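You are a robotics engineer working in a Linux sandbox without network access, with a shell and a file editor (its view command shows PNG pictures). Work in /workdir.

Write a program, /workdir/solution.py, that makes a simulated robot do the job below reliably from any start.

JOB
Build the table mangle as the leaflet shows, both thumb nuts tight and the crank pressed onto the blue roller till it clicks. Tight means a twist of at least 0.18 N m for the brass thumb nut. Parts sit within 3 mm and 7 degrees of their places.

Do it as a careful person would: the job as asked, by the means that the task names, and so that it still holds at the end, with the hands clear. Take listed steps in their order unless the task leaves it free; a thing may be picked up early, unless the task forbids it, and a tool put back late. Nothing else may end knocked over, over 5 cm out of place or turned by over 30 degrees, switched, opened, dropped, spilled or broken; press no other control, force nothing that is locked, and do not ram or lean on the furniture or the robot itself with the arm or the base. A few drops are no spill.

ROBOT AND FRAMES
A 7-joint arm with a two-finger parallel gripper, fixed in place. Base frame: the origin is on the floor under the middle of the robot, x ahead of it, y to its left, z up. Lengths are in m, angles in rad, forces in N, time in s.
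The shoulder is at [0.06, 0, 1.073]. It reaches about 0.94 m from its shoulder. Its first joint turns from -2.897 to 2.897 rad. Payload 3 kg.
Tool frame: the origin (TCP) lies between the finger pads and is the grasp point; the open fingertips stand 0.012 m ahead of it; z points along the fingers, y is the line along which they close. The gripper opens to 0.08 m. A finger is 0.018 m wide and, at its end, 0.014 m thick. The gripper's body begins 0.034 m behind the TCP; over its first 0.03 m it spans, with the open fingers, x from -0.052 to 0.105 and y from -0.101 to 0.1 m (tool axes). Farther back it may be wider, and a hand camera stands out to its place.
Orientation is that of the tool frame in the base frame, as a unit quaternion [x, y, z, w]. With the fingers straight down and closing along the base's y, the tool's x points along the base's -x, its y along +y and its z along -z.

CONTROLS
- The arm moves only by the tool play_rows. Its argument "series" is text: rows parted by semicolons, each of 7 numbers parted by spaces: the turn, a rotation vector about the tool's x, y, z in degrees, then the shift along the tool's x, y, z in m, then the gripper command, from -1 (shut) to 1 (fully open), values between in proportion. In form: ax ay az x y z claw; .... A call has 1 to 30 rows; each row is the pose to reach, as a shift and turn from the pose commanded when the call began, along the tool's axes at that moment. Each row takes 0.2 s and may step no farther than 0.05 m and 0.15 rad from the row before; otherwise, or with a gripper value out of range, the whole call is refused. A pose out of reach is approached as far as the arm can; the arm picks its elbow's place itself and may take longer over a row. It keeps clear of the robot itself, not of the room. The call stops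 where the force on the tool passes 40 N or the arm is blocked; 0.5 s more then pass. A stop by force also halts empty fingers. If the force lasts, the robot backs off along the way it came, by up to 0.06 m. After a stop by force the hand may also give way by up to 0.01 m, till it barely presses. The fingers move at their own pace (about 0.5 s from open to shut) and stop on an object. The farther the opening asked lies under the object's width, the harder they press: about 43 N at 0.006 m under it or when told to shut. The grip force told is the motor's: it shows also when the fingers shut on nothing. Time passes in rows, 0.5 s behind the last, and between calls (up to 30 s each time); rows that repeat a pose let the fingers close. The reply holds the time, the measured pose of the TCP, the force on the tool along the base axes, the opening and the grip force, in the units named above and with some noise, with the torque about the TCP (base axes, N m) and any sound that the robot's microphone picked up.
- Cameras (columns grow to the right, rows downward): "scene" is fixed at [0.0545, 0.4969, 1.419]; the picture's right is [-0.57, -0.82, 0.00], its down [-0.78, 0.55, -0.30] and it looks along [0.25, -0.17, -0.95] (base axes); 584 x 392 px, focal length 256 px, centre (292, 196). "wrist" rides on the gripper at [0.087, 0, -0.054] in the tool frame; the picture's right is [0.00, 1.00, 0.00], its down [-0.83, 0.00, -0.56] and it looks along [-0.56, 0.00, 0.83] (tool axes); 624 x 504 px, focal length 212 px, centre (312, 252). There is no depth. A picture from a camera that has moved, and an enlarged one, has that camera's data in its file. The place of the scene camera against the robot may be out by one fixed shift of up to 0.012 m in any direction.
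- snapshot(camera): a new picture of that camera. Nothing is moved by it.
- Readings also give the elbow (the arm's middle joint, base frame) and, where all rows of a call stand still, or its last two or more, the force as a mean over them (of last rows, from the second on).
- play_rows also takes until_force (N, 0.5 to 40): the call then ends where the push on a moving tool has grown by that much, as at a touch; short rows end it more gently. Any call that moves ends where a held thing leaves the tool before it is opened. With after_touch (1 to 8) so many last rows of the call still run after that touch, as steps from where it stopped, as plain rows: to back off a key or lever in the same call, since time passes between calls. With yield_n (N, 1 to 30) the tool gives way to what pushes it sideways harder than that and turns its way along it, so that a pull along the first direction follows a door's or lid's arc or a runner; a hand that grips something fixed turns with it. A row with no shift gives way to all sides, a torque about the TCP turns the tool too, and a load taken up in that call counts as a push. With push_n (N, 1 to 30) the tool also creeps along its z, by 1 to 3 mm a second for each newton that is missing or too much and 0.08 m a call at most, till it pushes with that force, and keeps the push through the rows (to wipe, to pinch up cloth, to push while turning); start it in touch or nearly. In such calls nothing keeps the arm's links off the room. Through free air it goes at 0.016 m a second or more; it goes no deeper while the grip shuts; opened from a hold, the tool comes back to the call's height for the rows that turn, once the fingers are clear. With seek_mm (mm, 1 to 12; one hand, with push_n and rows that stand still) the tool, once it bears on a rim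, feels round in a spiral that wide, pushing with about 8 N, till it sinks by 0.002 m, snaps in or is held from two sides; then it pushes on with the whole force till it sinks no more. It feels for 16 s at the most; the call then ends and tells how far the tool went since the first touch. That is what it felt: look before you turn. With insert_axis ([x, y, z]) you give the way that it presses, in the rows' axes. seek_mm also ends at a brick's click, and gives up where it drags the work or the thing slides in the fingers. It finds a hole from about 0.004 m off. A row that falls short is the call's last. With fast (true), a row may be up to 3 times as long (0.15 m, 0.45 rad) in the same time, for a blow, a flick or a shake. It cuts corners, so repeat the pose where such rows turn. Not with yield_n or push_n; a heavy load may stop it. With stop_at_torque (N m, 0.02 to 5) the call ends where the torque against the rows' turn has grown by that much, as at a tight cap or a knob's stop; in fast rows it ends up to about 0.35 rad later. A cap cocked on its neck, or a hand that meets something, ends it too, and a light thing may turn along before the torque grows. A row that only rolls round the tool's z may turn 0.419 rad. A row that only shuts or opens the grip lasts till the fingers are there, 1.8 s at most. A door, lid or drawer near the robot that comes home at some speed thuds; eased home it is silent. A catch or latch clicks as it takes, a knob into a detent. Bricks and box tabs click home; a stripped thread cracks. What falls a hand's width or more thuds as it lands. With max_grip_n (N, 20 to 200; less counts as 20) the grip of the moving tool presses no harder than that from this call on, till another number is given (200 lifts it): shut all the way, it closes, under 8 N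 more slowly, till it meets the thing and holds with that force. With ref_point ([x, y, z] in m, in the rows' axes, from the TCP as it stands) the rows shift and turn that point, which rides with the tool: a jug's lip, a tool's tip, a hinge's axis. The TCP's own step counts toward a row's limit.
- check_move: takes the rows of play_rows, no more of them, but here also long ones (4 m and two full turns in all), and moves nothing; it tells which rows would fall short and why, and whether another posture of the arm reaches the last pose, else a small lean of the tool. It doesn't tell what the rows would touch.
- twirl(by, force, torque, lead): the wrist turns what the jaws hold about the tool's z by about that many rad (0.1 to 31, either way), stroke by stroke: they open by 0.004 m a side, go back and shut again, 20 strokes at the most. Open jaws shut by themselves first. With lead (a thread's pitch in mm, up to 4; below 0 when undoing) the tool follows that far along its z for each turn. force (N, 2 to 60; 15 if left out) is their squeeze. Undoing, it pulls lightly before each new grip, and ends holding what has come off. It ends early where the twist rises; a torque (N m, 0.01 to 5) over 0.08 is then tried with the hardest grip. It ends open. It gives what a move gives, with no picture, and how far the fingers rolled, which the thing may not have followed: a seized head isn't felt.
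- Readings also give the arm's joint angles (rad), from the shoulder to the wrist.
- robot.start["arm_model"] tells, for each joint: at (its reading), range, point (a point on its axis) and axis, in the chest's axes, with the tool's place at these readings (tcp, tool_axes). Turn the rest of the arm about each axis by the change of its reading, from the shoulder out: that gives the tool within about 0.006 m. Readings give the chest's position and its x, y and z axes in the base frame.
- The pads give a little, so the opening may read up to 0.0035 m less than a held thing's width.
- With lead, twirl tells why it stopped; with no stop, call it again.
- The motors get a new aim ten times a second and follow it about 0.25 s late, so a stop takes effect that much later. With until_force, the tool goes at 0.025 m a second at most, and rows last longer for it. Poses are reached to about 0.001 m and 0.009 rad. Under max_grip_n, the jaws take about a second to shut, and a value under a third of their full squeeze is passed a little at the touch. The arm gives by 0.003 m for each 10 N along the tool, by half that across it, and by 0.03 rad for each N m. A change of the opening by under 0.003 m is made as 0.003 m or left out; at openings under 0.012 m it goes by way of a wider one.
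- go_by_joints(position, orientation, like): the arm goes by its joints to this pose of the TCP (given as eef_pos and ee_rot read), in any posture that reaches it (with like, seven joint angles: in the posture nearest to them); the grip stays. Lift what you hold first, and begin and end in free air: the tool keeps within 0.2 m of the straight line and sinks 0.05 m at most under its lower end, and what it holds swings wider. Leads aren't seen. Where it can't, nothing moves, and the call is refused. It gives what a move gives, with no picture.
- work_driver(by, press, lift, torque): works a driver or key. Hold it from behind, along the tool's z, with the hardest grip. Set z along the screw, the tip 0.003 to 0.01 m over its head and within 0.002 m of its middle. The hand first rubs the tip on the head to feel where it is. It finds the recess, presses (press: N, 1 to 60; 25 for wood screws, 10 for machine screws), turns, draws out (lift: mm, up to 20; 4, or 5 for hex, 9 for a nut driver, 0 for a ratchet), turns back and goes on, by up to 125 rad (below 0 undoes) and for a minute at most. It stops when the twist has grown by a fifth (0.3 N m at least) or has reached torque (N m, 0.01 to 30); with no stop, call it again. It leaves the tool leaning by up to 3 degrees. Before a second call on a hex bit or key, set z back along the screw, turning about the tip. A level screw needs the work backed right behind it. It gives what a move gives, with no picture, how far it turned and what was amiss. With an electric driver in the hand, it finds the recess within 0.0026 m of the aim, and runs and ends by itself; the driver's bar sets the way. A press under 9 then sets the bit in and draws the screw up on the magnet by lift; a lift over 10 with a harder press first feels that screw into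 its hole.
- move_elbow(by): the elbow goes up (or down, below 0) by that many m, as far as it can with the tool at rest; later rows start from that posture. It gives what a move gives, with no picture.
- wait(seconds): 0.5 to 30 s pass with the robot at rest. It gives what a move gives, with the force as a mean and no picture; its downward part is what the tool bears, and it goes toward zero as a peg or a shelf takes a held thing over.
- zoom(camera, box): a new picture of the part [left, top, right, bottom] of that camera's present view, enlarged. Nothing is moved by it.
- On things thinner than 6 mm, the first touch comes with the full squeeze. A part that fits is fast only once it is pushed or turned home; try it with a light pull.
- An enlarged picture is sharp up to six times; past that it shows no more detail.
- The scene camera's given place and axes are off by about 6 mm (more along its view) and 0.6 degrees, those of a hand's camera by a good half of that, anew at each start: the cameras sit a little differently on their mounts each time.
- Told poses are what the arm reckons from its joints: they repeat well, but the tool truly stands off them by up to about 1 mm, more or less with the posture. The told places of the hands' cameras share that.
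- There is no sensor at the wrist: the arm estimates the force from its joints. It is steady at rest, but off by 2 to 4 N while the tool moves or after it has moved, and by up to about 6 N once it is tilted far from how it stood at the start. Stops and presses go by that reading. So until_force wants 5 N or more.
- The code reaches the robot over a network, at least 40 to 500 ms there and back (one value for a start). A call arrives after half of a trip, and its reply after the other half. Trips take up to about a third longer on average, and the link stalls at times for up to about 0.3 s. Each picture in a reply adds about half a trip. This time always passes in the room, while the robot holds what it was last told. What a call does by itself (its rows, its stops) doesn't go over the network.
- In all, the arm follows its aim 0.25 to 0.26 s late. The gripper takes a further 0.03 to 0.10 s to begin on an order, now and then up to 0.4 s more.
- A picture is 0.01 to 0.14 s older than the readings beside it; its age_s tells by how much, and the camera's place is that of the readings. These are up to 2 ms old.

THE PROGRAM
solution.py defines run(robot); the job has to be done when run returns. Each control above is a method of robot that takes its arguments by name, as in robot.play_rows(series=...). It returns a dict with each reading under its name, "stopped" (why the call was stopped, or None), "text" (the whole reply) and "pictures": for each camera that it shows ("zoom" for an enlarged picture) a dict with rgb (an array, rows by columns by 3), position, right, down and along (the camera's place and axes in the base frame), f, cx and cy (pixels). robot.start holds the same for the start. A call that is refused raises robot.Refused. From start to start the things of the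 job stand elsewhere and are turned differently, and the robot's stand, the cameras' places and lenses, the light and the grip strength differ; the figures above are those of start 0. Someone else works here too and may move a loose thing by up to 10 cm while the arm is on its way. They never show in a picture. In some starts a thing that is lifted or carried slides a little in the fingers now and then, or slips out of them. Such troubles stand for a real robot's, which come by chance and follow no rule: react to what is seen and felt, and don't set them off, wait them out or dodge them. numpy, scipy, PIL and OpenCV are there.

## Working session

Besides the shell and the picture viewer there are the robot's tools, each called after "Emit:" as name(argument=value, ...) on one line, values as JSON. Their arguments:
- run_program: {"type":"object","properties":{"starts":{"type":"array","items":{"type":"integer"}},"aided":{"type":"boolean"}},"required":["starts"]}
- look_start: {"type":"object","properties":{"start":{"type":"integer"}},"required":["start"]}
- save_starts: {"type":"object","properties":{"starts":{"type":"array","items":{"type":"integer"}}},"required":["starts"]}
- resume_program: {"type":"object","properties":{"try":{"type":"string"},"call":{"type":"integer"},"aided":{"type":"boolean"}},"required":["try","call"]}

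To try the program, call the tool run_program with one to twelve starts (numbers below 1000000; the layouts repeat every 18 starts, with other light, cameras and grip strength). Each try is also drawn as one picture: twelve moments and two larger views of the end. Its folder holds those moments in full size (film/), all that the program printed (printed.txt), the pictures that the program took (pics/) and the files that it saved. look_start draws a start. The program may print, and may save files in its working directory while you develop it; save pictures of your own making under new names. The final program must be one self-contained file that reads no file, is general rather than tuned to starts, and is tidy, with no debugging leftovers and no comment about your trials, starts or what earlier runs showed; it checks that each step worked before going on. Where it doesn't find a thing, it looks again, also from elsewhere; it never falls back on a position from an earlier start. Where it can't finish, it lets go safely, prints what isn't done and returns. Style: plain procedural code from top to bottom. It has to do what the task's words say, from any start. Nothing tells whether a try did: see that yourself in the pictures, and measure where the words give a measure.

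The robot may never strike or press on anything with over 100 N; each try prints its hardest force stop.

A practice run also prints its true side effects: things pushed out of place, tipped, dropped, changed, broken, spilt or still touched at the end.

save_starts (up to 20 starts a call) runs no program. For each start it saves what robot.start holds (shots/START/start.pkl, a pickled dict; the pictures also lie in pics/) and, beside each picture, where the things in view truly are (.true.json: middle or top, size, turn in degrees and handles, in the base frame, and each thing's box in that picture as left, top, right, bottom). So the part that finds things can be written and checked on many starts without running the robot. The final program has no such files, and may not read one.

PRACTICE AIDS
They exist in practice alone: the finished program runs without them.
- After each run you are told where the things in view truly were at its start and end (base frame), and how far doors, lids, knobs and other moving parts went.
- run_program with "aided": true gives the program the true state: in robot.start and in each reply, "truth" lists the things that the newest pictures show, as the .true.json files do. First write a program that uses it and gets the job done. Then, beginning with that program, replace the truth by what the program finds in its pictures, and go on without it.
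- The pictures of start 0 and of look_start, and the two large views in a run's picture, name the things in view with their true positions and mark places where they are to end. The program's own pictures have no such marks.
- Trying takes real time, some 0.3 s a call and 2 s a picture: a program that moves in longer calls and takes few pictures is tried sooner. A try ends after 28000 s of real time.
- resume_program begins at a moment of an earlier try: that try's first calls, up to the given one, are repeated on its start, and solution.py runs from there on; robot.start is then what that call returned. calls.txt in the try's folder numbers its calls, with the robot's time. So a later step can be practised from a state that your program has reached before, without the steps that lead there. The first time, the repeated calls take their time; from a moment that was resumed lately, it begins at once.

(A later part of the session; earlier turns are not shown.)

```bash
cd /workdir; cat src/70_grip.py
```

```text
# ---------------------------------------------------------------- taking hold of parts and putting them down

HOVER = 38


def around(count):
    return [turn(Z, 180 * k / count)[:3, 0] for k in range(count)]


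def grip_spots(name):
    """Where a part can be gripped from above: (point, line of closing, width, tilts of the tool, cost)."""
    slight, wide = (0, 8, 16, -8, -16, 26), (0, 10, -10, 15, -15, 25, -25, -30, 35, 46)
    if name == "gutter":
        return ([((x, 0, 19.5), Y, 55.4, slight, abs(x) / 10) for x in (0, 20, -20, 39, -39, 47, -47)]
                + [((x, s * 26.5, 17), Y, 3, slight, 20) for s in ENDS for x in (0, 39, -39)]
                + [((s * 90.5, y, 17), X, 3, wide, 20 + abs(y) / 4) for s in ENDS for y in (0, 12, -12)])
    if name.endswith("roller"):
        return [((x, 0, 0), Y, 38, slight, abs(x) / 5) for x in (0, 12, -12, 22, -22, 31, -31, 47, -47)]
    if name == "top bar":
        return ([((x, 0, 22.5), Y, 13.8, slight, abs(x) / 5) for x in (0, 12, -12, 22, -22, 31, -31)]
                + [((x, 0, 4), Y, 58, slight, 30 + abs(x) / 5) for x in (0, 40, -40)]
                + [((x, s * 24, 4), Z, 7.8, slight, 30 + abs(x) / 5) for s in ENDS for x in (0, 40, -40)])
    if name.endswith("bearing"):
        peg = [((0, 0, 27.5), X, 9, (0, 10, -10, 15, -15), 0)] if name == "black bearing" else []
        return peg + [((0, y, 7), X, 23, wide, abs(y)) for y in (0, 3, -3)] + [((0, 0, 7), Y, 27.8, wide, 12)]
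    if name == "spring":
        return [((0, 0, z), axis, 17.6, wide, cost) for z, cost in ((18, 0), (12, 10)) for axis in around(8)]
    if name == "thumb nut":
        return [((0, 0, 10.5), turn(Z, 15)[:3, :3] @ axis, 25, wide, 0) for axis in around(6)]
    if name == "crank":
        return [((x, 0, 0), Y, 22, tilts, 5 - x + cost) for x in (1, 3, 5)
                for tilts, cost in (((-16, -22, -28), 0), ((0, 16, 22, 28), 25))] + [((48, 58, 0), Y, 18.7, wide, 60)]
    return ([((x, 0, 53), Y, 43.8, slight, abs(x) / 5) for x in (0, 30, -30)]
            + [((s * 65, 0, 25), X, 16, wide, 20) for s in ENDS])


def squared_up(held, point, axis):
    """How a part lies in the hand once the jaws have closed on it along an axis through a point."""
    across = held[:3, :3] @ axis
    spot = apply(held, np.array(point) * MM)
    straight = Rotation.align_vectors([Y * np.sign(across[1])], [across])[0].as_matrix()
    return pose(spot * [1, 0, 1], straight) @ pose(-spot) @ held


def grip_at(part, tool, point, axis, width, cost, back=Z):
    return SimpleNamespace(tool=tool, point=point, axis=axis, width=width, cost=cost, back=back,
                           held=squared_up(inv(tool) @ part.T, point, axis))


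def within_reach(grips):
    """Those grips that the arm reaches, the plainest first."""
    if not grips:
        return []
    joints, margins = reach_margins([(grip.tool, raised(grip.tool, HOVER), pose(grip.back * HOVER * MM) @ grip.tool)
                                     for grip in grips])
    margins = margins.reshape(-1, 3).min(1)
    for grip, q, margin in zip(grips, joints[::3], margins):
        grip.cost += abs(q[6] - 0.8) + 30 * max(0, 0.2 - margin)
    return sorted((grip for grip, margin in zip(grips, margins) if margin > 0.08), key=lambda grip: grip.cost)


def top_grips(part):
    """Ways to take a part from above as it lies. The hand may go some way with a slope of the line of closing,
    and may roll a little round a roller."""
    grips = []
    for point, axis, width, tilts, cost in grip_spots(part.name):
        across = part.T[:3, :3] @ axis
        slope = 90 - tilt_of(across)
        rolls = (0, 4, -4) if part.name.endswith("roller") else {0, np.clip(slope, -20, 20) * (abs(slope) > 8)}
        for roll, tilt, side in product(rolls, tilts, (90, -90)):
            if abs(slope - roll) < np.degrees(np.arcsin(min(0.55, 13 / width))):
                upright = pose(apply(part.T, np.array(point) * MM)) @ turn(np.cross(across, Z), roll)
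                tool = upright @ pointing_down(heading(across) + side, tilt)
                tips = apply(tool, hand_shapes(round(width + 6))[0]["corners"])
                tool = pose([0, 0, max(0, (ground_at(tips) - tips[:, 2]).max() + 1.5 * MM)]) @ tool
                awkward = cost + abs(tilt) / 4 + abs(roll) / 2 + abs(slope - roll) / 3
                grips.append(grip_at(part, tool, point, axis, width, awkward, upright[:3, 2]))
    return within_reach(grips)


def leg_grips(shelf):
    """Ways to take the feed shelf by a leg, from the side: in its place the rollers leave no room above it."""
    grips = []
    for side in TWO_WAYS:
        for end in ENDS:
            leg = side @ shift(end * 65, 0, 29)
            tool = leg @ turn(Z, end * 25) @ shift(y=-6) @ pointing_down(90, 62)
            grips.append(grip_at(shelf, shelf.T @ tool, leg[:3, 3] / MM, tool[:3, 1], 16, 0, -(shelf.T @ tool)[:3, 2]))
    return within_reach(grips)


def pick_room(part, grip):
    """Sets how far the jaws open for a grip, and gives the hand's clearance on the way in to it.
    A grip from which the part does not show well counts as tighter."""
    tools = [pose(grip.back * mm * MM) @ grip.tool for mm in (0, 12, HOVER)]
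    room, grip.opening = max((min(play, *(hand_room(tool, grip.width + 2 * play, part) for tool in tools)),
                              grip.width + 2 * play) for play in (7, 4))
    fingers = hand_shapes(round(grip.opening))[1]
    if room < 1 or min(least_room(fingers, tool, placed([part])) for tool in tools) < 0 or not approachable(tools[-1]):
        return 0
    return max(min(room, 2), room - 8 * (1 - in_sight(some_points(part), grip.tool, part)))


def best_of(options, room_for, enough):
    """The option with the least cost, where each millimetre of room short of enough costs dearly."""
    best, least = None, np.inf
    for option in sorted(options, key=lambda option: option.cost):
        if option.cost >= least:
            break
        room = room_for(option)
        cost = option.cost + 6 * max(0, enough - room)
        if room > 1 and cost < least:
            best, least = option, cost
    return best


def seat_for(held, width, step):
    """The step's place, among its like turns, that leaves the hand most room, and that room."""
    best = None, -1
    tools = [[state.frame @ pose(step.way * back * MM) @ seat @ inv(held) for back in (0, -step.depth / 2, -step.depth)]
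             for seat in step.seats]
    joints, margins = reach_margins(tools)
    for seat, path, q, margin in zip(step.seats, tools, joints[::3], margins.reshape(-1, 3)):
        if margin.min() > 0.08 and tilt_of(-path[0][:3, 2]) < step.lean:
            room = min(hand_room(tool, width + 6) for tool in path)
            room = min(room, 12) * min(1, 0.5 + 2 * margin.min()) - 0.1 * abs(q[6] - 0.8)
            best = max(best, (seat, room), key=lambda option: option[1])
    return best


def plan_grip(part, step):
    """A grip in which the part can be put in its place."""
    def room_for(grip):
        room = pick_room(part, grip)
        return min(room + 4, seat_for(grip.held, grip.width, step)[1]) if room > 1.5 else 0

    if lean_of(part.name, part.T) > (5 if part.name in (*SMALL, "feed shelf") else 10):
        return None
    return best_of(leg_grips(part) if part.name == "feed shelf" else top_grips(part), room_for, 9)


def way_down(name, held, width):
    """How to hold the tool to set a held part down on the origin, and what that costs: mainly the lean left over."""
    options = []
    for tilt, roll in product(range(-36, 65, 2), (0, 16, -16) if name == "top bar" else (0,)):
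        tool = turn(X, roll) @ pointing_down(0, tilt)
        corners = apply(tool @ held, SHAPES[name]["corners"])
        tool = pose(-np.r_[apply(tool @ held, middle_of(name))[:2], corners[:, 2].min()]) @ tool
        fall = max(0, 1 - apply(tool, hand_shapes(round(width + 10))[1]["corners"])[:, 2].min() / MM,
                   3 - apply(tool, PALM["corners"])[:, 2].min() / MM)
        options.append((lean_of(name, tool @ held) + 4 * fall + abs(tilt) / 20, raised(tool, fall)))
    return min(options, key=lambda option: option[0])


def plan_shift(part):
    """A grip in which the part can be set down elsewhere, as upright as may be."""
    grips = top_grips(part)
    for grip in grips:
        grip.cost += 1.5 * way_down(part.name, grip.held, grip.width)[0]
    return best_of(grips, lambda grip: pick_room(part, grip), 4)


def check_again(part):
    """A last look from close by, unless a neighbour hides the part. Sets its pose right and tells by how much,
    or forgets it where it is no longer there."""
    if in_sight(some_points(part), state.tool, part) < 0.5:
        return np.eye(4)
    view = photo(extent(part.name, part.T), 5)
    T, share, _ = fit(SHAPES[part.name], part.T, [view], trust((1.5, 1.5, 0.7), (0.5, 0.5, 2)), screens=standing(part))
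    log('hover fit %.2f' % share, g6(T, part.T)); show(view, part.name, T)  # dev
    if share < 0.45 or distance(T, part.T)[0] > 4:
        state.loose.remove(part)
        raise Trouble("the %s is no longer where it was" % part.name)
    moved, part.T = T @ inv(part.T), T
    return moved


def look_in_hand():
    """Measures how the part lies between the fingers. Once seen there it is taken to stay so,
    unless the picture clearly shows that it has slid or swung."""
    held = state.held
    doubt = trust(0.05, 0.1) if held.seen else trust((1, 1, 0.2), (0.2, 0.2, 1))
    view = photo(extent(held.name, state.tool @ held.T), 8)
    shape, screens = SHAPES[held.name], standing()
    free, reaches = trust((2, 0.2, 2), (0.6, 2, 0.6), view.tool), (3, 2, 1.5, 1, 0.7, 0.5)
    T, share, _ = fit(shape, view.tool @ held.T, [view], doubt, reaches[1:], screens)
    for along, down, swings in ((-3, 0, 3), (0, 3), (-8, 0, 8)), (range(-10, 11, 4), (0, 4, 8, 12), range(-60, 61, 10)):
        guesses = [view.tool @ shift(x, 0, z) @ turn(Y, a) @ held.T for x in along for z in down for a in swings]
        if len(guesses) > 20:
            guesses = sorted(guesses, key=lambda guess: -fit(shape, guess, [view], free, (3, 2))[1])[:8]
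        slid = best_fit(shape, guesses, [view], free, reaches, screens)
        log('in hand %.2f/%.2f w %.1f' % (share, slid[1], state.width), g6(inv(view.tool) @ T, held.T), g6(inv(view.tool) @ slid[0], held.T))  # dev
        if slid[1] > share + 0.14:
            T, share, _ = slid
        if share > 0.55:
            break
    show(view, held.name, T)  # dev
    if share < 0.35:
        raise Trouble("the %s does not lie in the hand as it should" % held.name)
    held.T, held.seen = inv(view.tool) @ T, True


def close_on(tool, back, width):
    """Feels the open hand in to a pose and shuts it on something of that width."""
    state.way_back = back, state.aim
    move(pose(back * (HOVER - 8) * MM) @ tool, step=15)
    if feel(tool, -back, 8, HOVER) > 2:
        raise Trouble("the fingers met something on their way in")
    opening = state.opening
    set_opening(0)
    log('gripped w %.1f of %.1f F' % (state.width, width), state.force.round(1), g6(state.tool, tool))  # dev
    if not -4 < state.width - width < 2.5:
        set_opening(opening)
        raise Trouble("the jaws did not close on the part as they should")


def pick(part, grip):
    log('grip', part.name, np.round(grip.point), grip.axis, 'tilt %.0f' % np.degrees(np.arcsin(grip.tool[2, 0])), grip.opening)  # dev
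    state.opening = grip.opening
    travel(pose(grip.back * HOVER * MM) @ grip.tool, [grip.tool, raised(grip.tool, 1.5 * HOVER)])
    close_on(check_again(part) @ grip.tool, grip.back, grip.width)
    state.loose.remove(part)
    state.held = SimpleNamespace(name=part.name, width=grip.width, tries=0, seen=False,
                                 T=squared_up(inv(state.tool) @ part.T, grip.point, grip.axis))
    state.way_back = Z, raised(state.aim, HOVER)
    if in_sight(some_points(part), state.tool) > 0.7:
        look_in_hand()
    draw_back()


def let_go(play=3):
    """Opens the jaws a little; gives the part as it was left."""
    held, state.held = state.held, None
    part = Part(held.name, state.tool @ held.T)
    set_opening(held.width + 2 * play)
    return part


def levelled(name, T):
    """A part as it comes to rest on the board when it is let go in a pose."""
    up = T[:3, 2] * (np.sign(T[2, 2]) if name in ("spring", "crank") else 1)
    R = Rotation.align_vectors([Z], [up])[0].as_matrix() if lean_of(name, T) < 45 else np.eye(3)
    return resting(name, pose(R=R) @ T, apply(T, middle_of(name)))


def free_places(held):
    """Tool poses that set the held part down on a free spot of the board, the handiest first."""
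    drop = way_down(held.name, held.T, held.width)[1]
    spots = apply(state.board, box(range(-350, 420, 30), range(-240, 0, 30), (0,)) * MM)
    taken = np.vstack([apply(T, shape["skin"][::5]) for shape, T in standing()])
    room = np.array([np.linalg.norm(taken[:, :2] - spot[:2], axis=1).min() / MM for spot in spots])
    tools = np.array([pose(spot) @ turn(Z, yaw) @ drop for spot in spots[room > 40] for yaw in range(0, 360, 30)])
    joints, margins = reach_margins(tools)
    costs = (np.linalg.norm(tools[:, :2, 3] - state.aim[:2, 3], axis=1) / MM / 8 + 5 * np.abs(joints[:, 6] - 0.8)
             - 100 * np.minimum(margins, 0.35) - np.repeat(np.minimum(room[room > 40], 40 + 1.3 * radius_of(held.name)), 12))
    return [tools[k] for k in np.argsort(costs) if margins[k] > 0.1]


def spot_for(held):
    """Where to set the held part down: if it can be, so that it can be taken to its place from there."""
    step = next(step for step in STEPS if step.name == held.name)
    hand = [PALM, hand_shapes(round(held.width + 10))[1]]
    fair = []
    for tool in free_places(held):
        part = Part(held.name, levelled(held.name, tool @ held.T))
        if (ground_at(extent(part.name, part.T)).min() == state.board[2, 3] and in_reach(raised(tool, 2 * HOVER))
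                and least_room(SHAPES[part.name], part.T, standing()) > 18
                and all(least_room(shape, tool, standing()) > 10 for shape in hand) and approachable(raised(tool, 20))):
            state.loose.append(part)
            handy = lean_of(part.name, part.T) > 45 or plan_grip(part, step)
            state.loose.remove(part)
            if handy:
                return tool
            fair.append(tool)
            if len(fair) > 40:
                break
    if not fair:
        raise Trouble("there is no free spot for the %s" % held.name)
    return fair[0]


def put_down():
    tool = spot_for(state.held)
    log('put down', state.held.name, on_board(tool[:3, 3]), 'tilt %.0f' % np.degrees(np.arcsin(tool[2, 0])), 'lean %.0f' % lean_of(state.held.name, tool @ state.held.T))  # dev
    travel(raised(tool, 20), [tool, tool @ shift(z=-HOVER)])
    state.way_back = Z, state.aim
    feel(tool, -Z, 7, HOVER)
    part = let_go(5)
    state.loose.append(Part(part.name, levelled(part.name, part.T)))
    back_out(HOVER)


def in_the_way(part):
    """A neighbour without which the part could be taken."""
    others = [other for other in state.loose if other is not part]
    for other in sorted(others, key=lambda other: np.linalg.norm(centre_of(other) - centre_of(part)))[:5]:
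        state.loose.remove(other)
        grip = plan_shift(part)
        state.loose.append(other)
        if grip and plan_shift(other):
            return other
    raise Trouble("the hand cannot get at the %s" % part.name)


def fetch(step):
    """Finds a part for the step and takes it; one that lies badly, or is in the way, is first set down elsewhere."""
    for _ in range(6):
        if missing() != state.unfound or all(part.name != step.name for part in state.loose):
            survey()
        parts = [part for part in state.loose if part.name == step.name]
        if not parts:
            raise Trouble("no %s was found" % step.name)
        part = min(parts, key=lambda part: (lean_of(part.name, part.T) // 5, -on_board(centre_of(part))[0]))
        if not locate(part):
            continue
        if grip := plan_grip(part, step):
            return pick(part, grip)
        if not (grip := plan_shift(part)):
            part = in_the_way(part)
            grip = locate(part) and plan_shift(part)
        if grip:
            pick(part, grip)
            put_down()
    raise Trouble("the %s could not be laid handy" % step.name)
```

```bash
cd /workdir; cat src/80_build.py; cat dev/kin.py dev/kins.sh; ps aux | grep kin.py
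```

```text
# ---------------------------------------------------------------- putting parts in

STAND_OFF = 10
TIGHT = 0.18
TWO_WAYS = [np.eye(4), turn(Z, 180)]
ANY_WAY = [turn(Z, yaw) for yaw in range(0, 360, 15)]


def frame_from_here(marks, frame):
    """The frame's pose as the hand's camera sees it round the marks, free of the arm's own errors."""
    view = photo(apply(state.frame, marks * MM), 6)
    screens = placed(state.built) + [(SHAPES[state.held.name], view.tool @ state.held.T)]
    T, share, _ = fit(FRAME, frame, [view], trust(0.7, 0.1), (2.5, 2, 1.5, 1, 0.7, 0.7), screens)
    centre = pose(marks.mean(0) * MM); log('frame here %.2f' % share, g6(inv(state.frame) @ T @ centre, centre)); show(view, FRAME, T)  # dev
    return T if share > 0.4 else frame


def bring_near(step):
    """Carries the held part to where its way in begins, or in front of that, and makes sure of how it lies in the hand.
    Gives the tool's poses at the seat and at the beginning of the way in, both counted from the frame."""
    held = state.held
    for _ in range(4):
        seat, room = seat_for(held.T, held.width, step)
        log('seat room %.1f' % room)  # dev
        if room < 0.5:
            held.tries += 1
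            raise Trouble("the hand has no room to put the %s in as it holds it" % step.name)
        seat = seat @ inv(held.T)
        ways_in = [shift(z=mm) @ pose(-step.way * (step.depth + STAND_OFF) * MM) @ seat for mm in range(0, 61, 15)]
        front = state.frame @ shift(y=-step.aside)
        way_in = next((tool for tool in ways_in if not step.aside or free_room(front @ tool) > 5), ways_in[-1])
        carry_to(front @ way_in, [state.frame @ way_in, state.frame @ seat])
        before = held.T
        look_in_hand()
        if max(distance(before, held.T)) < 2:
            return seat @ before @ inv(held.T), way_in @ before @ inv(held.T)
    raise Trouble("the %s keeps sliding in the fingers" % step.name)


def line_up(step):
    """Brings the held part to its way in and measures it against the frame; gives the tool's pose at the seat."""
    state.held.tries += 1
    seat, way_in = bring_near(step)
    x, _, z = step.place[:3, 3] / MM
    marks = box((x - 15, x + 15), (-30, 30), (90, 160)) if x else box((-110, 110), (-30, 30), (10, 160))
    frame = state.frame
    if step.aside:
        frame = frame_from_here(marks if z > 50 else box((-110, 110), (-70, 0), (10, 60)), frame)
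        move(frame @ shift(y=-step.aside) @ way_in)
        state.way_back = -frame[:3, 1], state.aim
        if feel(frame @ way_in, frame[:3, 1], 7, 25) > 2:
            raise Trouble("the %s met something in front of its place" % step.name)
    state.way_back = -state.frame[:3, :3] @ step.way, state.aim
    return frame_from_here(marks, frame) @ seat


def work_in(seated, step, enough):
    """Feels the held part along its way to the seat till it is within so many millimetres. Where it catches, it is
    tried a little to each side, first to the side that it is pushed to."""
    way = state.frame[:3, :3] @ step.way
    sides = np.array([Y, np.cross(step.way, Y)]) @ state.frame[:3, :3].T
    beyond = 0 if step.early else 1.5
    for k, aside in enumerate([(0, 0), (1, 0), (-1, 0), (1.8, 0), (0, 1), (0, -1), (-1.8, 0)]):
        goal = pose((aside @ sides + beyond * way) * MM) @ seated
        if k:
            move(pose(-way * (left + 5) * MM) @ goal, step=5)
        left = feel(goal, way, step.force, max(12, step.depth / 5))
        if left - beyond < enough:
            log('WENT IN', step.name, k, ((aside @ sides) @ state.frame[:3, :3]).round(1), 'tool x', (state.aim[:3, 0] @ state.frame[:3, :3]).round(1)) if k else None  # dev
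            return
        if not k:
            sides *= np.where(sides @ state.force < 0, -1, 1)[:, None]
        move(pose(-way * (left + 5) * MM) @ goal, step=10)
    raise Trouble("the %s did not go in" % step.name)


def lower_in(step):
    """Lets the held part down into its place and leaves it there."""
    work_in(line_up(step), step, 2)
    shelf = step.name == "feed shelf"
    state.built.append(Part(step.name, raised(let_go(5 if shelf else 3).T, -step.early)))
    if shelf:
        back_out(45)
    draw_back()


def twist_after_turn():
    """Turns the tool on clockwise by a little, and gives the twist about the vertical that the arm then feels."""
    play([state.aim @ turn(Z, 4)] * 2)
    return state.reply["ft_torque"][2]


def tighten(over_nut):
    """Twirls the nut under the tool down its stud, then turns it on with the hardest grip till it bears a twist
    well over that asked for. The jaws open right then, before they ride over the nut's corners and push it back."""
    for _ in range(3):
        for _ in range(4):
            reply = note(state.robot.twirl(by=31, torque=0.3, lead=1))
            state.aim, state.opening = state.tool, state.width
            log('twirl', reply['stopped'], reply.get('fingers rolled'), on_board(state.tool[:3, 3]))  # dev
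            if reply["stopped"]:
                break
        move(pose(over_nut, state.aim[:3, :3]) @ turn(Z, np.clip(np.degrees(-0.5 - state.joints[6]), -170, 170)), step=2)
        idle = np.mean([twist_after_turn() for _ in range(6)][1:])
        set_opening(0)
        twists = []
        while len(twists) < 24 and (len(twists) < 3 or np.mean(twists[-3:]) < 1.6 * TIGHT):
            twists.append(twist_after_turn() - idle)
        log('TWIST idle %.2f' % idle, np.round(twists, 2), 'w %.1f' % state.width, state.heard)  # dev
        set_opening(37)
        if np.mean(twists[-3:]) >= 1.6 * TIGHT:
            return True
    return False


def screw_on(step):
    """Sets the held nut on its stud, searching round where it meets the stud's tip, and turns it till it is tight."""
    seated = line_up(step)
    if feel(seated, -Z, 8) > 1.5:
        play([state.aim] * 2, push_n=8, seek_mm=3)
        log('seek', state.reply['stopped'], g6(inv(state.frame) @ state.tool, inv(state.frame) @ seated))  # dev
    if (state.tool - seated)[2, 3] > 4 * MM:
        raise Trouble("the thumb nut did not go onto its stud")
    state.built.append(Part(step.name, raised(state.tool @ state.held.T, -step.early)))
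    state.held = None
    if not tighten(at_height(state.tool, seated[2, 3] - (step.early - 0.5) * MM)[:3, 3]):
        state.faults.append("a thumb nut did not get tight")
    draw_back()


def press_on(step):
    """Slides the held crank onto the blue roller's shaft and presses till it clicks. The roller, which gives way
    to the push, is drawn back to the middle, and the crank is left to sink till it hangs."""
    seated = line_up(step)
    way = state.frame[:3, :3] @ step.way
    state.heard = ""
    work_in(seated, step, 3)
    for _ in range(16):
        if "snap" in state.heard or "click" in state.heard:
            break
        play([pose(way * MM) @ state.aim] * 2)
        log('press', on_board(state.tool[:3, 3]), state.force @ state.frame[:3, :3], state.heard)  # dev
    else:
        raise Trouble("the crank did not click")
    state.built.append(Part(step.name, seated @ state.held.T))
    state.held, width = None, state.held.width
    play(line(state.aim, pose(way * ((seated - state.aim)[:3, 3] @ way)) @ state.aim, 2))
    set_opening(width + 6)
    back_out(60)
    note(state.robot.wait(seconds=25))


# ---------------------------------------------------------------- the leaflet's steps

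def step_for(name, place, turns, depth, fasten=lower_in, early=0, way=-Z, lean=40, aside=0, force=11):
    """A step: the part's place in the frame, its like turns there, and how far before it the way in begins. The part
    is let go early by so much, and comes to its way in level from the front, from so far aside."""
    seats = [pose(-way * early * MM) @ place @ T for T in turns]
    return SimpleNamespace(name=name, place=place, seats=seats, depth=depth, fasten=fasten, early=early, way=way,
                           lean=lean, aside=aside, force=force)


STEPS = [
    step_for("gutter", shift(z=12), TWO_WAYS, 16, early=1, aside=75),
    *[step_for("brass bearing", shift(s * UPRIGHT_X, 0, 30), TWO_WAYS, 38, early=67) for s in ENDS],
    step_for("plain roller", shift(z=51), TWO_WAYS, 95),
    step_for("blue roller", shift(z=89), TWO_WAYS[:1], 57),
    *[step_for("black bearing", shift(s * UPRIGHT_X, 0, 96), TWO_WAYS, 39) for s in ENDS],
    *[step_for("spring", shift(s * UPRIGHT_X, 0, 110), ANY_WAY, 25) for s in ENDS],
    step_for("top bar", shift(z=POST_TOP), TWO_WAYS, 26, aside=70),
    *[step_for("thumb nut", shift(s * UPRIGHT_X, -s * STUD_Y, 142), ANY_WAY, 11, screw_on, early=6, lean=2) for s in ENDS],
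    step_for("crank", shift(124.5, 0, 89), [np.eye(4), turn(X, 180)], 18, press_on, way=-X, force=8),
    step_for("feed shelf", shift(0, -52, 12), TWO_WAYS, 18, lean=70, aside=48, force=8),
]


def measure(part, step):
    """Looks how a part sits in the frame. Gives its offset from its place in the frame's millimetres and how many
    degrees it is askew, or None where it does not show there."""
    views = [None]
    for _ in range(2):
        views = look_at(centre_of(part), radius_of(part.name) + (22 if part.name in SMALL else 0), part, views[0])
        frame = follow_frame(views, (4, 3, 2, 1.5, 1, 0.7), 2)
        seen = frame @ inv(state.frame)
        screens = [(FRAME, frame)] + [(SHAPES[other.name], seen @ other.T) for other in state.built if other is not part]
        guesses, belief = [seen @ part.T, frame @ step.place], trust(2, 3)
        if part.name == "crank":
            guesses = [frame @ step.place @ turn(X, angle) for angle in range(-180, 1, 10)]
        elif part.name.endswith("roller"):
            guesses = [frame @ shift(x) @ step.place for x in (-3, 0, 3)]
        elif part.name == "spring":
            guesses, belief = [frame @ shift(z=z) @ step.place for z in (0, 10)], trust((2, 2, 0.03), 3)
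        T, share, _ = best_fit(SHAPES[part.name], guesses, views, belief, (3, 2, 1.5, 1, 0.7, 0.5), screens)
        built_log(part, step, inv(frame) @ T, share, views, T, frame)  # dev
        if share > 0.45:
            part.T = inv(seen) @ T
            return offset_of(inv(frame) @ T, step)
    return None


def offset_of(T, step):
    point = middle_of(step.name) * (step.name != "crank")
    axes = [0] if step.name == "crank" or step.name.endswith("roller") else [2] if len(step.seats) > 2 else [0, 2]
    askew = max(np.degrees(np.arccos(min(1, abs(T[:3, k] @ step.place[:3, k])))) for k in axes)
    return (apply(T, point) - apply(step.place, point)) / MM, askew


def slide_roller(part, mm):
    """Slides a roller along its axis, holding it by its body, or by the crank's hub once that is on."""
    by_hub = any(other.name == "crank" for other in state.built)
    z, width = on_board(part.T[:3, 3])[2], 22 if by_hub else 38
    places = [(-31, 0, 0), (31, 180, 0), (-39, 0, -8), (39, 180, -8)]
    if by_hub:
        places = [(127.5 - mm, yaw, tilt) for yaw, tilt in ((180, 22), (180, 28), (0, -28), (0, -34))]
    tools = [state.frame @ shift(x, 0, z + 3 * by_hub) @ pointing_down(yaw, tilt) for x, yaw, tilt in places]
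    tools = [tool for tool in tools if in_reach(tool, tool @ shift(z=-HOVER))]
    tool = max(tools, key=lambda tool: least_room(PALM, tool, standing()), default=None)
    if tool is None or least_room(PALM, tool, standing()) < 0:
        raise Trouble("the hand cannot get at the %s" % part.name)
    state.opening = width + 12
    travel(tool @ shift(z=-1.5 * HOVER), [tool])
    close_on(tool, -tool[:3, 2], width)
    move(pose(state.frame[:3, 0] * mm * MM) @ state.aim, step=1)
    set_opening(width + 12)
    draw_back()


def centre_roller(number):
    """A roller has play along its axis and can creep; this keeps it in the middle."""
    part, step = state.built[number], STEPS[number]
    for _ in range(3):
        found = measure(part, step)
        if found is None or abs(found[0][0]) < 1.3:
            return
        log('CENTRE', part.name, found[0])  # dev
        slide_roller(part, -found[0][0])


def confirm(number):
    """Checks that a step's part sits in its place. One that does not, or turns up elsewhere, counts as loose again."""
    part, step = state.built[number], STEPS[number]
    if step.name.endswith("roller"):
        centre_roller(number)
    found = measure(part, step)
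    if sits_well(found, 2.8) or step.fasten is not lower_in:
        return
    lacking = missing().count(step.name)
    state.built.remove(part)
    if found:
        state.loose.append(part)
    else:
        survey()
        if missing().count(step.name) > lacking:
            return state.built.append(part)
    raise Trouble("the %s does not sit as it should" % step.name)


def sits_well(found, mm):
    return found is not None and np.linalg.norm(found[0]) < mm and found[1] < 7


def after_slip(step):
    """A part that slipped out right over its place may have fallen into it, and is looked for there first."""
    part, state.slipped = state.slipped, None
    place = state.frame @ step.place
    if part.name == step.name and np.linalg.norm((part.T - place)[:2, 3]) < 12 * MM:
        if step.fasten is lower_in:
            state.built.append(Part(step.name, place))
        elif step.fasten is screw_on:
            state.loose.append(Part(step.name, raised(place, step.early)))


def carry_out(number):
    """One step of the leaflet, tried again where something goes wrong."""
    step = STEPS[number]
    checkpoint(); log('=====', number, step.name)  # dev
    for _ in range(8):
        try:
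            draw_back()
            if state.slipped:
                after_slip(step)
            if len(state.built) == number:
                if state.held and (state.held.tries > 1 or state.held.name != step.name):
                    put_down()
                if not state.held:
                    if step.name == "black bearing":
                        centre_roller(BLUE_ROLLER)
                    fetch(step)
                step.fasten(step)
            return confirm(number)
        except (Trouble, state.robot.Refused) as trouble:
            print("Trying again: %s." % trouble)
            log('TROUBLE', trouble); checkpoint()  # dev
    raise Trouble("the %s could not be fitted" % step.name)


BLUE_ROLLER = 4


def inspect():
    """A last look at all that is built."""
    centre_roller(BLUE_ROLLER)
    for part, step in zip(state.built, STEPS):
        if not sits_well(measure(part, step), 3):
            state.faults.append("the %s may not sit in its place" % step.name)


def clear_hand():
    """Sets down what is still held and takes the hand well away."""
    draw_back()
    if state.held:
        put_down()
    state.opening = FULL_OPENING
    travel(state.board @ shift(0, -170, 280) @ pointing_down(-90))


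def begin(robot):
    arm = {key: np.array(value) for key, value in robot.start["arm_model"].items()}
    arm["chest"] = np.array(robot.start["chest position"])
    vars(state).update(robot=robot, arm=arm, shoulder=arm["chest"] + arm["point"][0], mount=np.eye(4),
                       focal=robot.start["pictures"]["wrist"]["f"], opening=FULL_OPENING, heard="", way_back=None,
                       built=[], loose=[], leaflet=[], held=None, faults=[], surveys=0, unfound=None, slipped=None)
    note(robot.start)
    state.aim = state.tool


def run(robot):
    robot = Spy(robot)  # dev
    resume(robot) if CP else None  # dev
    if not CP:  # dev
        begin(robot)
    try:
        if not CP:  # dev
            find_frame()
        for number in range(len(state.built), len(STEPS)):
            carry_out(number)
        inspect()
    except (Trouble, robot.Refused) as trouble:
        state.faults.append(str(trouble))
    try:
        if state.leaflet:
            clear_hand()
    except (Trouble, robot.Refused) as trouble:
        state.faults.append(str(trouble))
    if len(state.built) < len(STEPS):
        state.faults.append("still to be fitted: " + ", ".join(step.name for step in STEPS[len(state.built):]))
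    print("Not done: %s." % "; ".join(state.faults) if state.faults else "The mangle is built.")
    report()  # dev
"""offline planning test: python dev/kin.py layout [seed] [drops]"""
exec(open('/workdir/dev/off.py').read())
import sys, traceback
L = int(sys.argv[1]); seed = int(sys.argv[2]) if len(sys.argv) > 2 else 0; drops = int(sys.argv[3]) if len(sys.argv) > 3 else 0
rng = np.random.default_rng(seed * 100 + L); LOG = []
def log(*a):
    s = ' '.join(map(str, a)); LOG.append(s)
    if os.environ.get('V'): print(s)
def settle(name, T):
    pts = SHAPES[name]['corners']; com = np.mean([s.mean(0) for s in SHAPES[name]['solids'][:1]], 0) if name in ('top bar', 'feed shelf', 'thumb nut') else middle_of(name)
    if name == 'black bearing': com = np.array([0, 0, .008])
    if name == 'crank': com = np.array([.022, .028, 0])
    eq = ConvexHull(pts).equations; d = -T[2, :3]
    for _ in range(30):
        t = -(eq[:, :3] @ com + eq[:, 3]) / np.maximum(eq[:, :3] @ d, 1e-9); d = eq[t.argmin(), :3]
    R = Rotation.align_vectors([-Z], [T[:3, :3] @ d])[0].as_matrix()
    T2 = pose(R=R) @ T
    if name.endswith('roller'): T2 = turn(Z, heading(T2[:, 0]))
    if name == 'spring' and T2[2, 2] < -.5: T2 = T2 @ turn(X, 180)
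    return resting(name, T2, apply(T, middle_of(name)))
S = pickle.load(open(f'/workdir/shots/{L}/start.pkl', 'rb'))
things = {}
for cam in 'scene', 'wrist':
    for t in json.load(open(f'/workdir/shots/{L}/pics/000_{cam}.true.json'))['things']: things[(t['name'], tuple(t['centre']))] = t
class Refused(Exception): pass
class Fake:
    start = S; Refused = Refused; w = None; n = 0
    def reply(s, T, q, width, **k):
        return dict({'eef_pos': T[:3, 3], 'ee_rot': Rotation.from_matrix(T[:3, :3]).as_quat(), 'joint angles': q, 'grip_width': width * MM, 'ft_force': [0, 0, 0], 'ft_torque': [0, 0, .5 * (state.opening == 0)], 'text': 'heard: snap\n' * (len(state.built) == 12 and not state.heard), 'stopped': None}, **k)
    def play_rows(s, series, **o):
        rows = [np.array(r.split(), float) for r in series.split(';')]; q = state.joints; T = state.aim
        for r in rows:
            T1 = state.aim @ pose(r[3:6], Rotation.from_rotvec(np.radians(r[:3])).as_matrix())
            mm, dg = distance(T, T1); assert mm < 50.01 and dg < 8.6, (mm, dg)
            q1, m = track([T1], q); s.n += 1
            if m < -0.0: log('!! LIMIT', q1.round(2), on_board(T1[:3, 3]).round()); return s.reply(T, q, state.width, text='out of reach')
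            q, T = q1, T1
            room = least_room(PALM, T, ground() + [(FRAME, state.frame)] + placed(state.built + state.loose))
            if room < 0.5: log('!! PALM %.1f' % room, on_board(T[:3, 3]).round())
            if state.held and drops and 'until_force' not in o and len(rows) > 2 and rng.random() < drops / 450:
                name = state.held.name; P = T @ state.held.T; h = on_board(P[:3, 3])[2]
                for _ in range(200):
                    spot = apply(P, middle_of(name)) + np.r_[rng.normal(0, (10 + h / 4 + _) * MM, 2), 0]
                    R = pose(R=Rotation.from_rotvec(rng.normal(0, min(h / 100, 2) * (1 if name in SMALL or name == 'crank' else .25), 3)).as_matrix()) @ P
                    Q = settle(name, pose(spot - R[:3, :3] @ middle_of(name), R[:3, :3]))
                    if least_room(SHAPES[name], Q, standing() + ground()[2:]) > -1 and on_board(spot)[1] > -300: break
                HIDDEN.append(Part(name, Q)); log('!  DROP', name, on_board(spot).round(), 'lean %.0f' % lean_of(name, Q))
                return s.reply(T, q, 0, stopped='left', text='left the tool')
        return s.reply(T, q, max(state.opening, s.w) if state.opening == 0 else state.opening)
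    def move_elbow(s, by): return s.reply(state.aim, elbow_up(state.aim)[0][0], state.width)
    def go_by_joints(s, position, orientation, like): log('!  SWING', np.round(like, 1), state.joints.round(1)); return s.reply(pose(position, Rotation.from_quat(orientation).as_matrix()), np.array(like), state.width)
    def wait(s, seconds): return s.reply(state.aim, state.joints, state.width)
    def twirl(s, **k): return s.reply(state.aim, state.joints, 38, stopped='twist')
robot = Fake(); begin(robot)
F = [t for t in things.values() if 'frame' in t['name']][0]
state.frame = state.board = pose([*F['centre'][:2], .729]) @ turn(Z, F['yaw']) @ shift(0, 9, 0)
state.leaflet = [(LEAFLET_STAND, state.board @ shift(40, 110, -9))]
HIDDEN = []
for t in things.values():
    n = NAME.get(t['name'], t['name'])
    if n not in SHAPES: continue
    R = turn(Z, t['yaw'] + 90 * n.endswith('roller'))
    if n == 'blue roller': R = state.frame @ turn(Z, 0); R = pose(R=R[:3, :3])
    if n == 'crank': R = turn(Z, t['yaw'] + 90 * seed) @ turn(X, 180 * (seed % 2))
    elif not n.endswith('roller'): R = R @ turn(X if n != 'top bar' else Y, t['tilt'])
    T = resting(n, R, np.array(t['centre'])); HIDDEN.append(Part(n, T))
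names = [s.name for s in STEPS]
for p in HIDDEN: names.remove(p.name)
for n in names:
    while True:
        T = resting(n, turn(Z, rng.uniform(0, 360)), apply(state.board, np.array([rng.uniform(-380, 100), rng.uniform(-260, -100), 0]) * MM))
        if least_room(SHAPES[n], T, placed(HIDDEN)) > 8: HIDDEN.append(Part(n, T)); break
def photo(*a): return SimpleNamespace(camera=state.tool @ CAMERA)
def find_frame(): glide(state.board @ shift(0, -60, 290) @ pointing_down(-90))
def survey():
    state.opening = 80; survey_views((0, -70, 70)[state.surveys % 3]); state.surveys += 1
    while HIDDEN:
        p = HIDDEN.pop()
        if p.name not in LARGE: look_at(centre_of(p), 36, needed=False)
        state.loose.append(p)
    state.unfound = missing()
def locate(part):
    look_at(centre_of(part), radius_of(part.name) + 10, part)
    if getattr(part, 'seen', 0) == 0 and part in PUT: part.T = settle(part.name, part.T); log('   lies', part.name, 'lean %.0f' % lean_of(part.name, part.T)); PUT.remove(part)
    return True
PUT = []; _put = put_down
def put_down(): _put(); PUT.append(state.loose[-1])
def check_again(part): return np.eye(4)
def look_in_hand(): pass
def frame_from_here(m, f): return f
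_close = close_on
def close_on(tool, back, width): robot.w = width; _close(tool, back, width)
def measure(part, step):
    if part.name == 'crank': part.T = state.frame @ step.place @ turn(X, -90)
    if part.name == 'brass bearing': part.T = state.frame @ step.place
    look_at(centre_of(part), radius_of(part.name) + (22 if part.name in SMALL else 0), part); return np.zeros(3), 0
def after_slip(step): state.slipped = None
def print(*a): log('PRINT', *a)
def checkpoint(*a):
    if 'DETOUR' in (LOG or [''])[-1] or 'TROUBLE' in (LOG or [''])[-1]:
        d = {k: getattr(state, k) for k in ('mount','frame','aim','opening','focal','arm','shoulder','way_back','faults','surveys','unfound','joints','leaflet','board')}
        d.update(built=[(p.name, p.T) for p in state.built], loose=[(p.name, p.T) for p in state.loose], held=state.held, goal=GOAL[-1])
        pickle.dump(d, open(f'/tmp/kin_{L}_{seed}.pkl', 'wb'))
        if sum('no clear way' in s or 'cannot get' in s or 'no free' in s for s in LOG if s.startswith('TROUBLE')) > 0: raise Exception('stuck ' + [s for s in LOG if s.startswith('=====')][-1])
GOAL = []; _travel = travel
def travel(g, *a): GOAL.append(g); _travel(g, *a)
import builtins; t0 = time.time()
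def log(*a):
    s = ' '.join(map(str, a)); LOG.append(s)
    if os.environ.get('V'): builtins.print(s)
try:
    find_frame()
    for k in range(len(STEPS)):
        carry_out(k)
        if k in (4, 12): slide_roller(state.built[4], 0.5)
    inspect(); clear_hand(); res = 'OK'
except Trouble as e: res = 'FAIL %s' % e
except Exception: res = 'CRASH ' + traceback.format_exc()[-(700 if 'stuck' not in traceback.format_exc()[-60:] else 45):].strip()
builtins.print('#', L, seed, res, 'rows', robot.n, 'cpu %.0f' % (time.time() - t0), 'detours', sum('DETOUR' in s for s in LOG), 'putdowns', [' '.join(s.split()[2:4]) for s in LOG if s.startswith('put down')],
    'seat', [float(s.split()[-1]) for s in LOG if s.startswith('seat room') and float(s.split()[-1]) < 4])
for s in [s for s in LOG if s.startswith('!') or s.startswith('TROUBLE') and 'slipped' not in s][:5]: builtins.print('     ', s[:150])
#!/bin/sh
# usage: kins.sh out seed drops layouts...
export OMP_NUM_THREADS=1 OPENBLAS_NUM_THREADS=1; out=$1; seed=$2; drops=$3; shift 3; cd /workdir
echo "$@" | tr ' ' '\n' | xargs -P 2 -I{} python dev/kin.py {} $seed $drops > $out 2>&1
agent     2586  0.0  0.0   7696  3248 ?        S    03:23   0:00 timeout 500 python -m cProfile -o /tmp/prof dev/kin.py 11
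agent     2806  0.0  0.0   4320  2656 ?        S    03:29   0:00 grep kin.py
```

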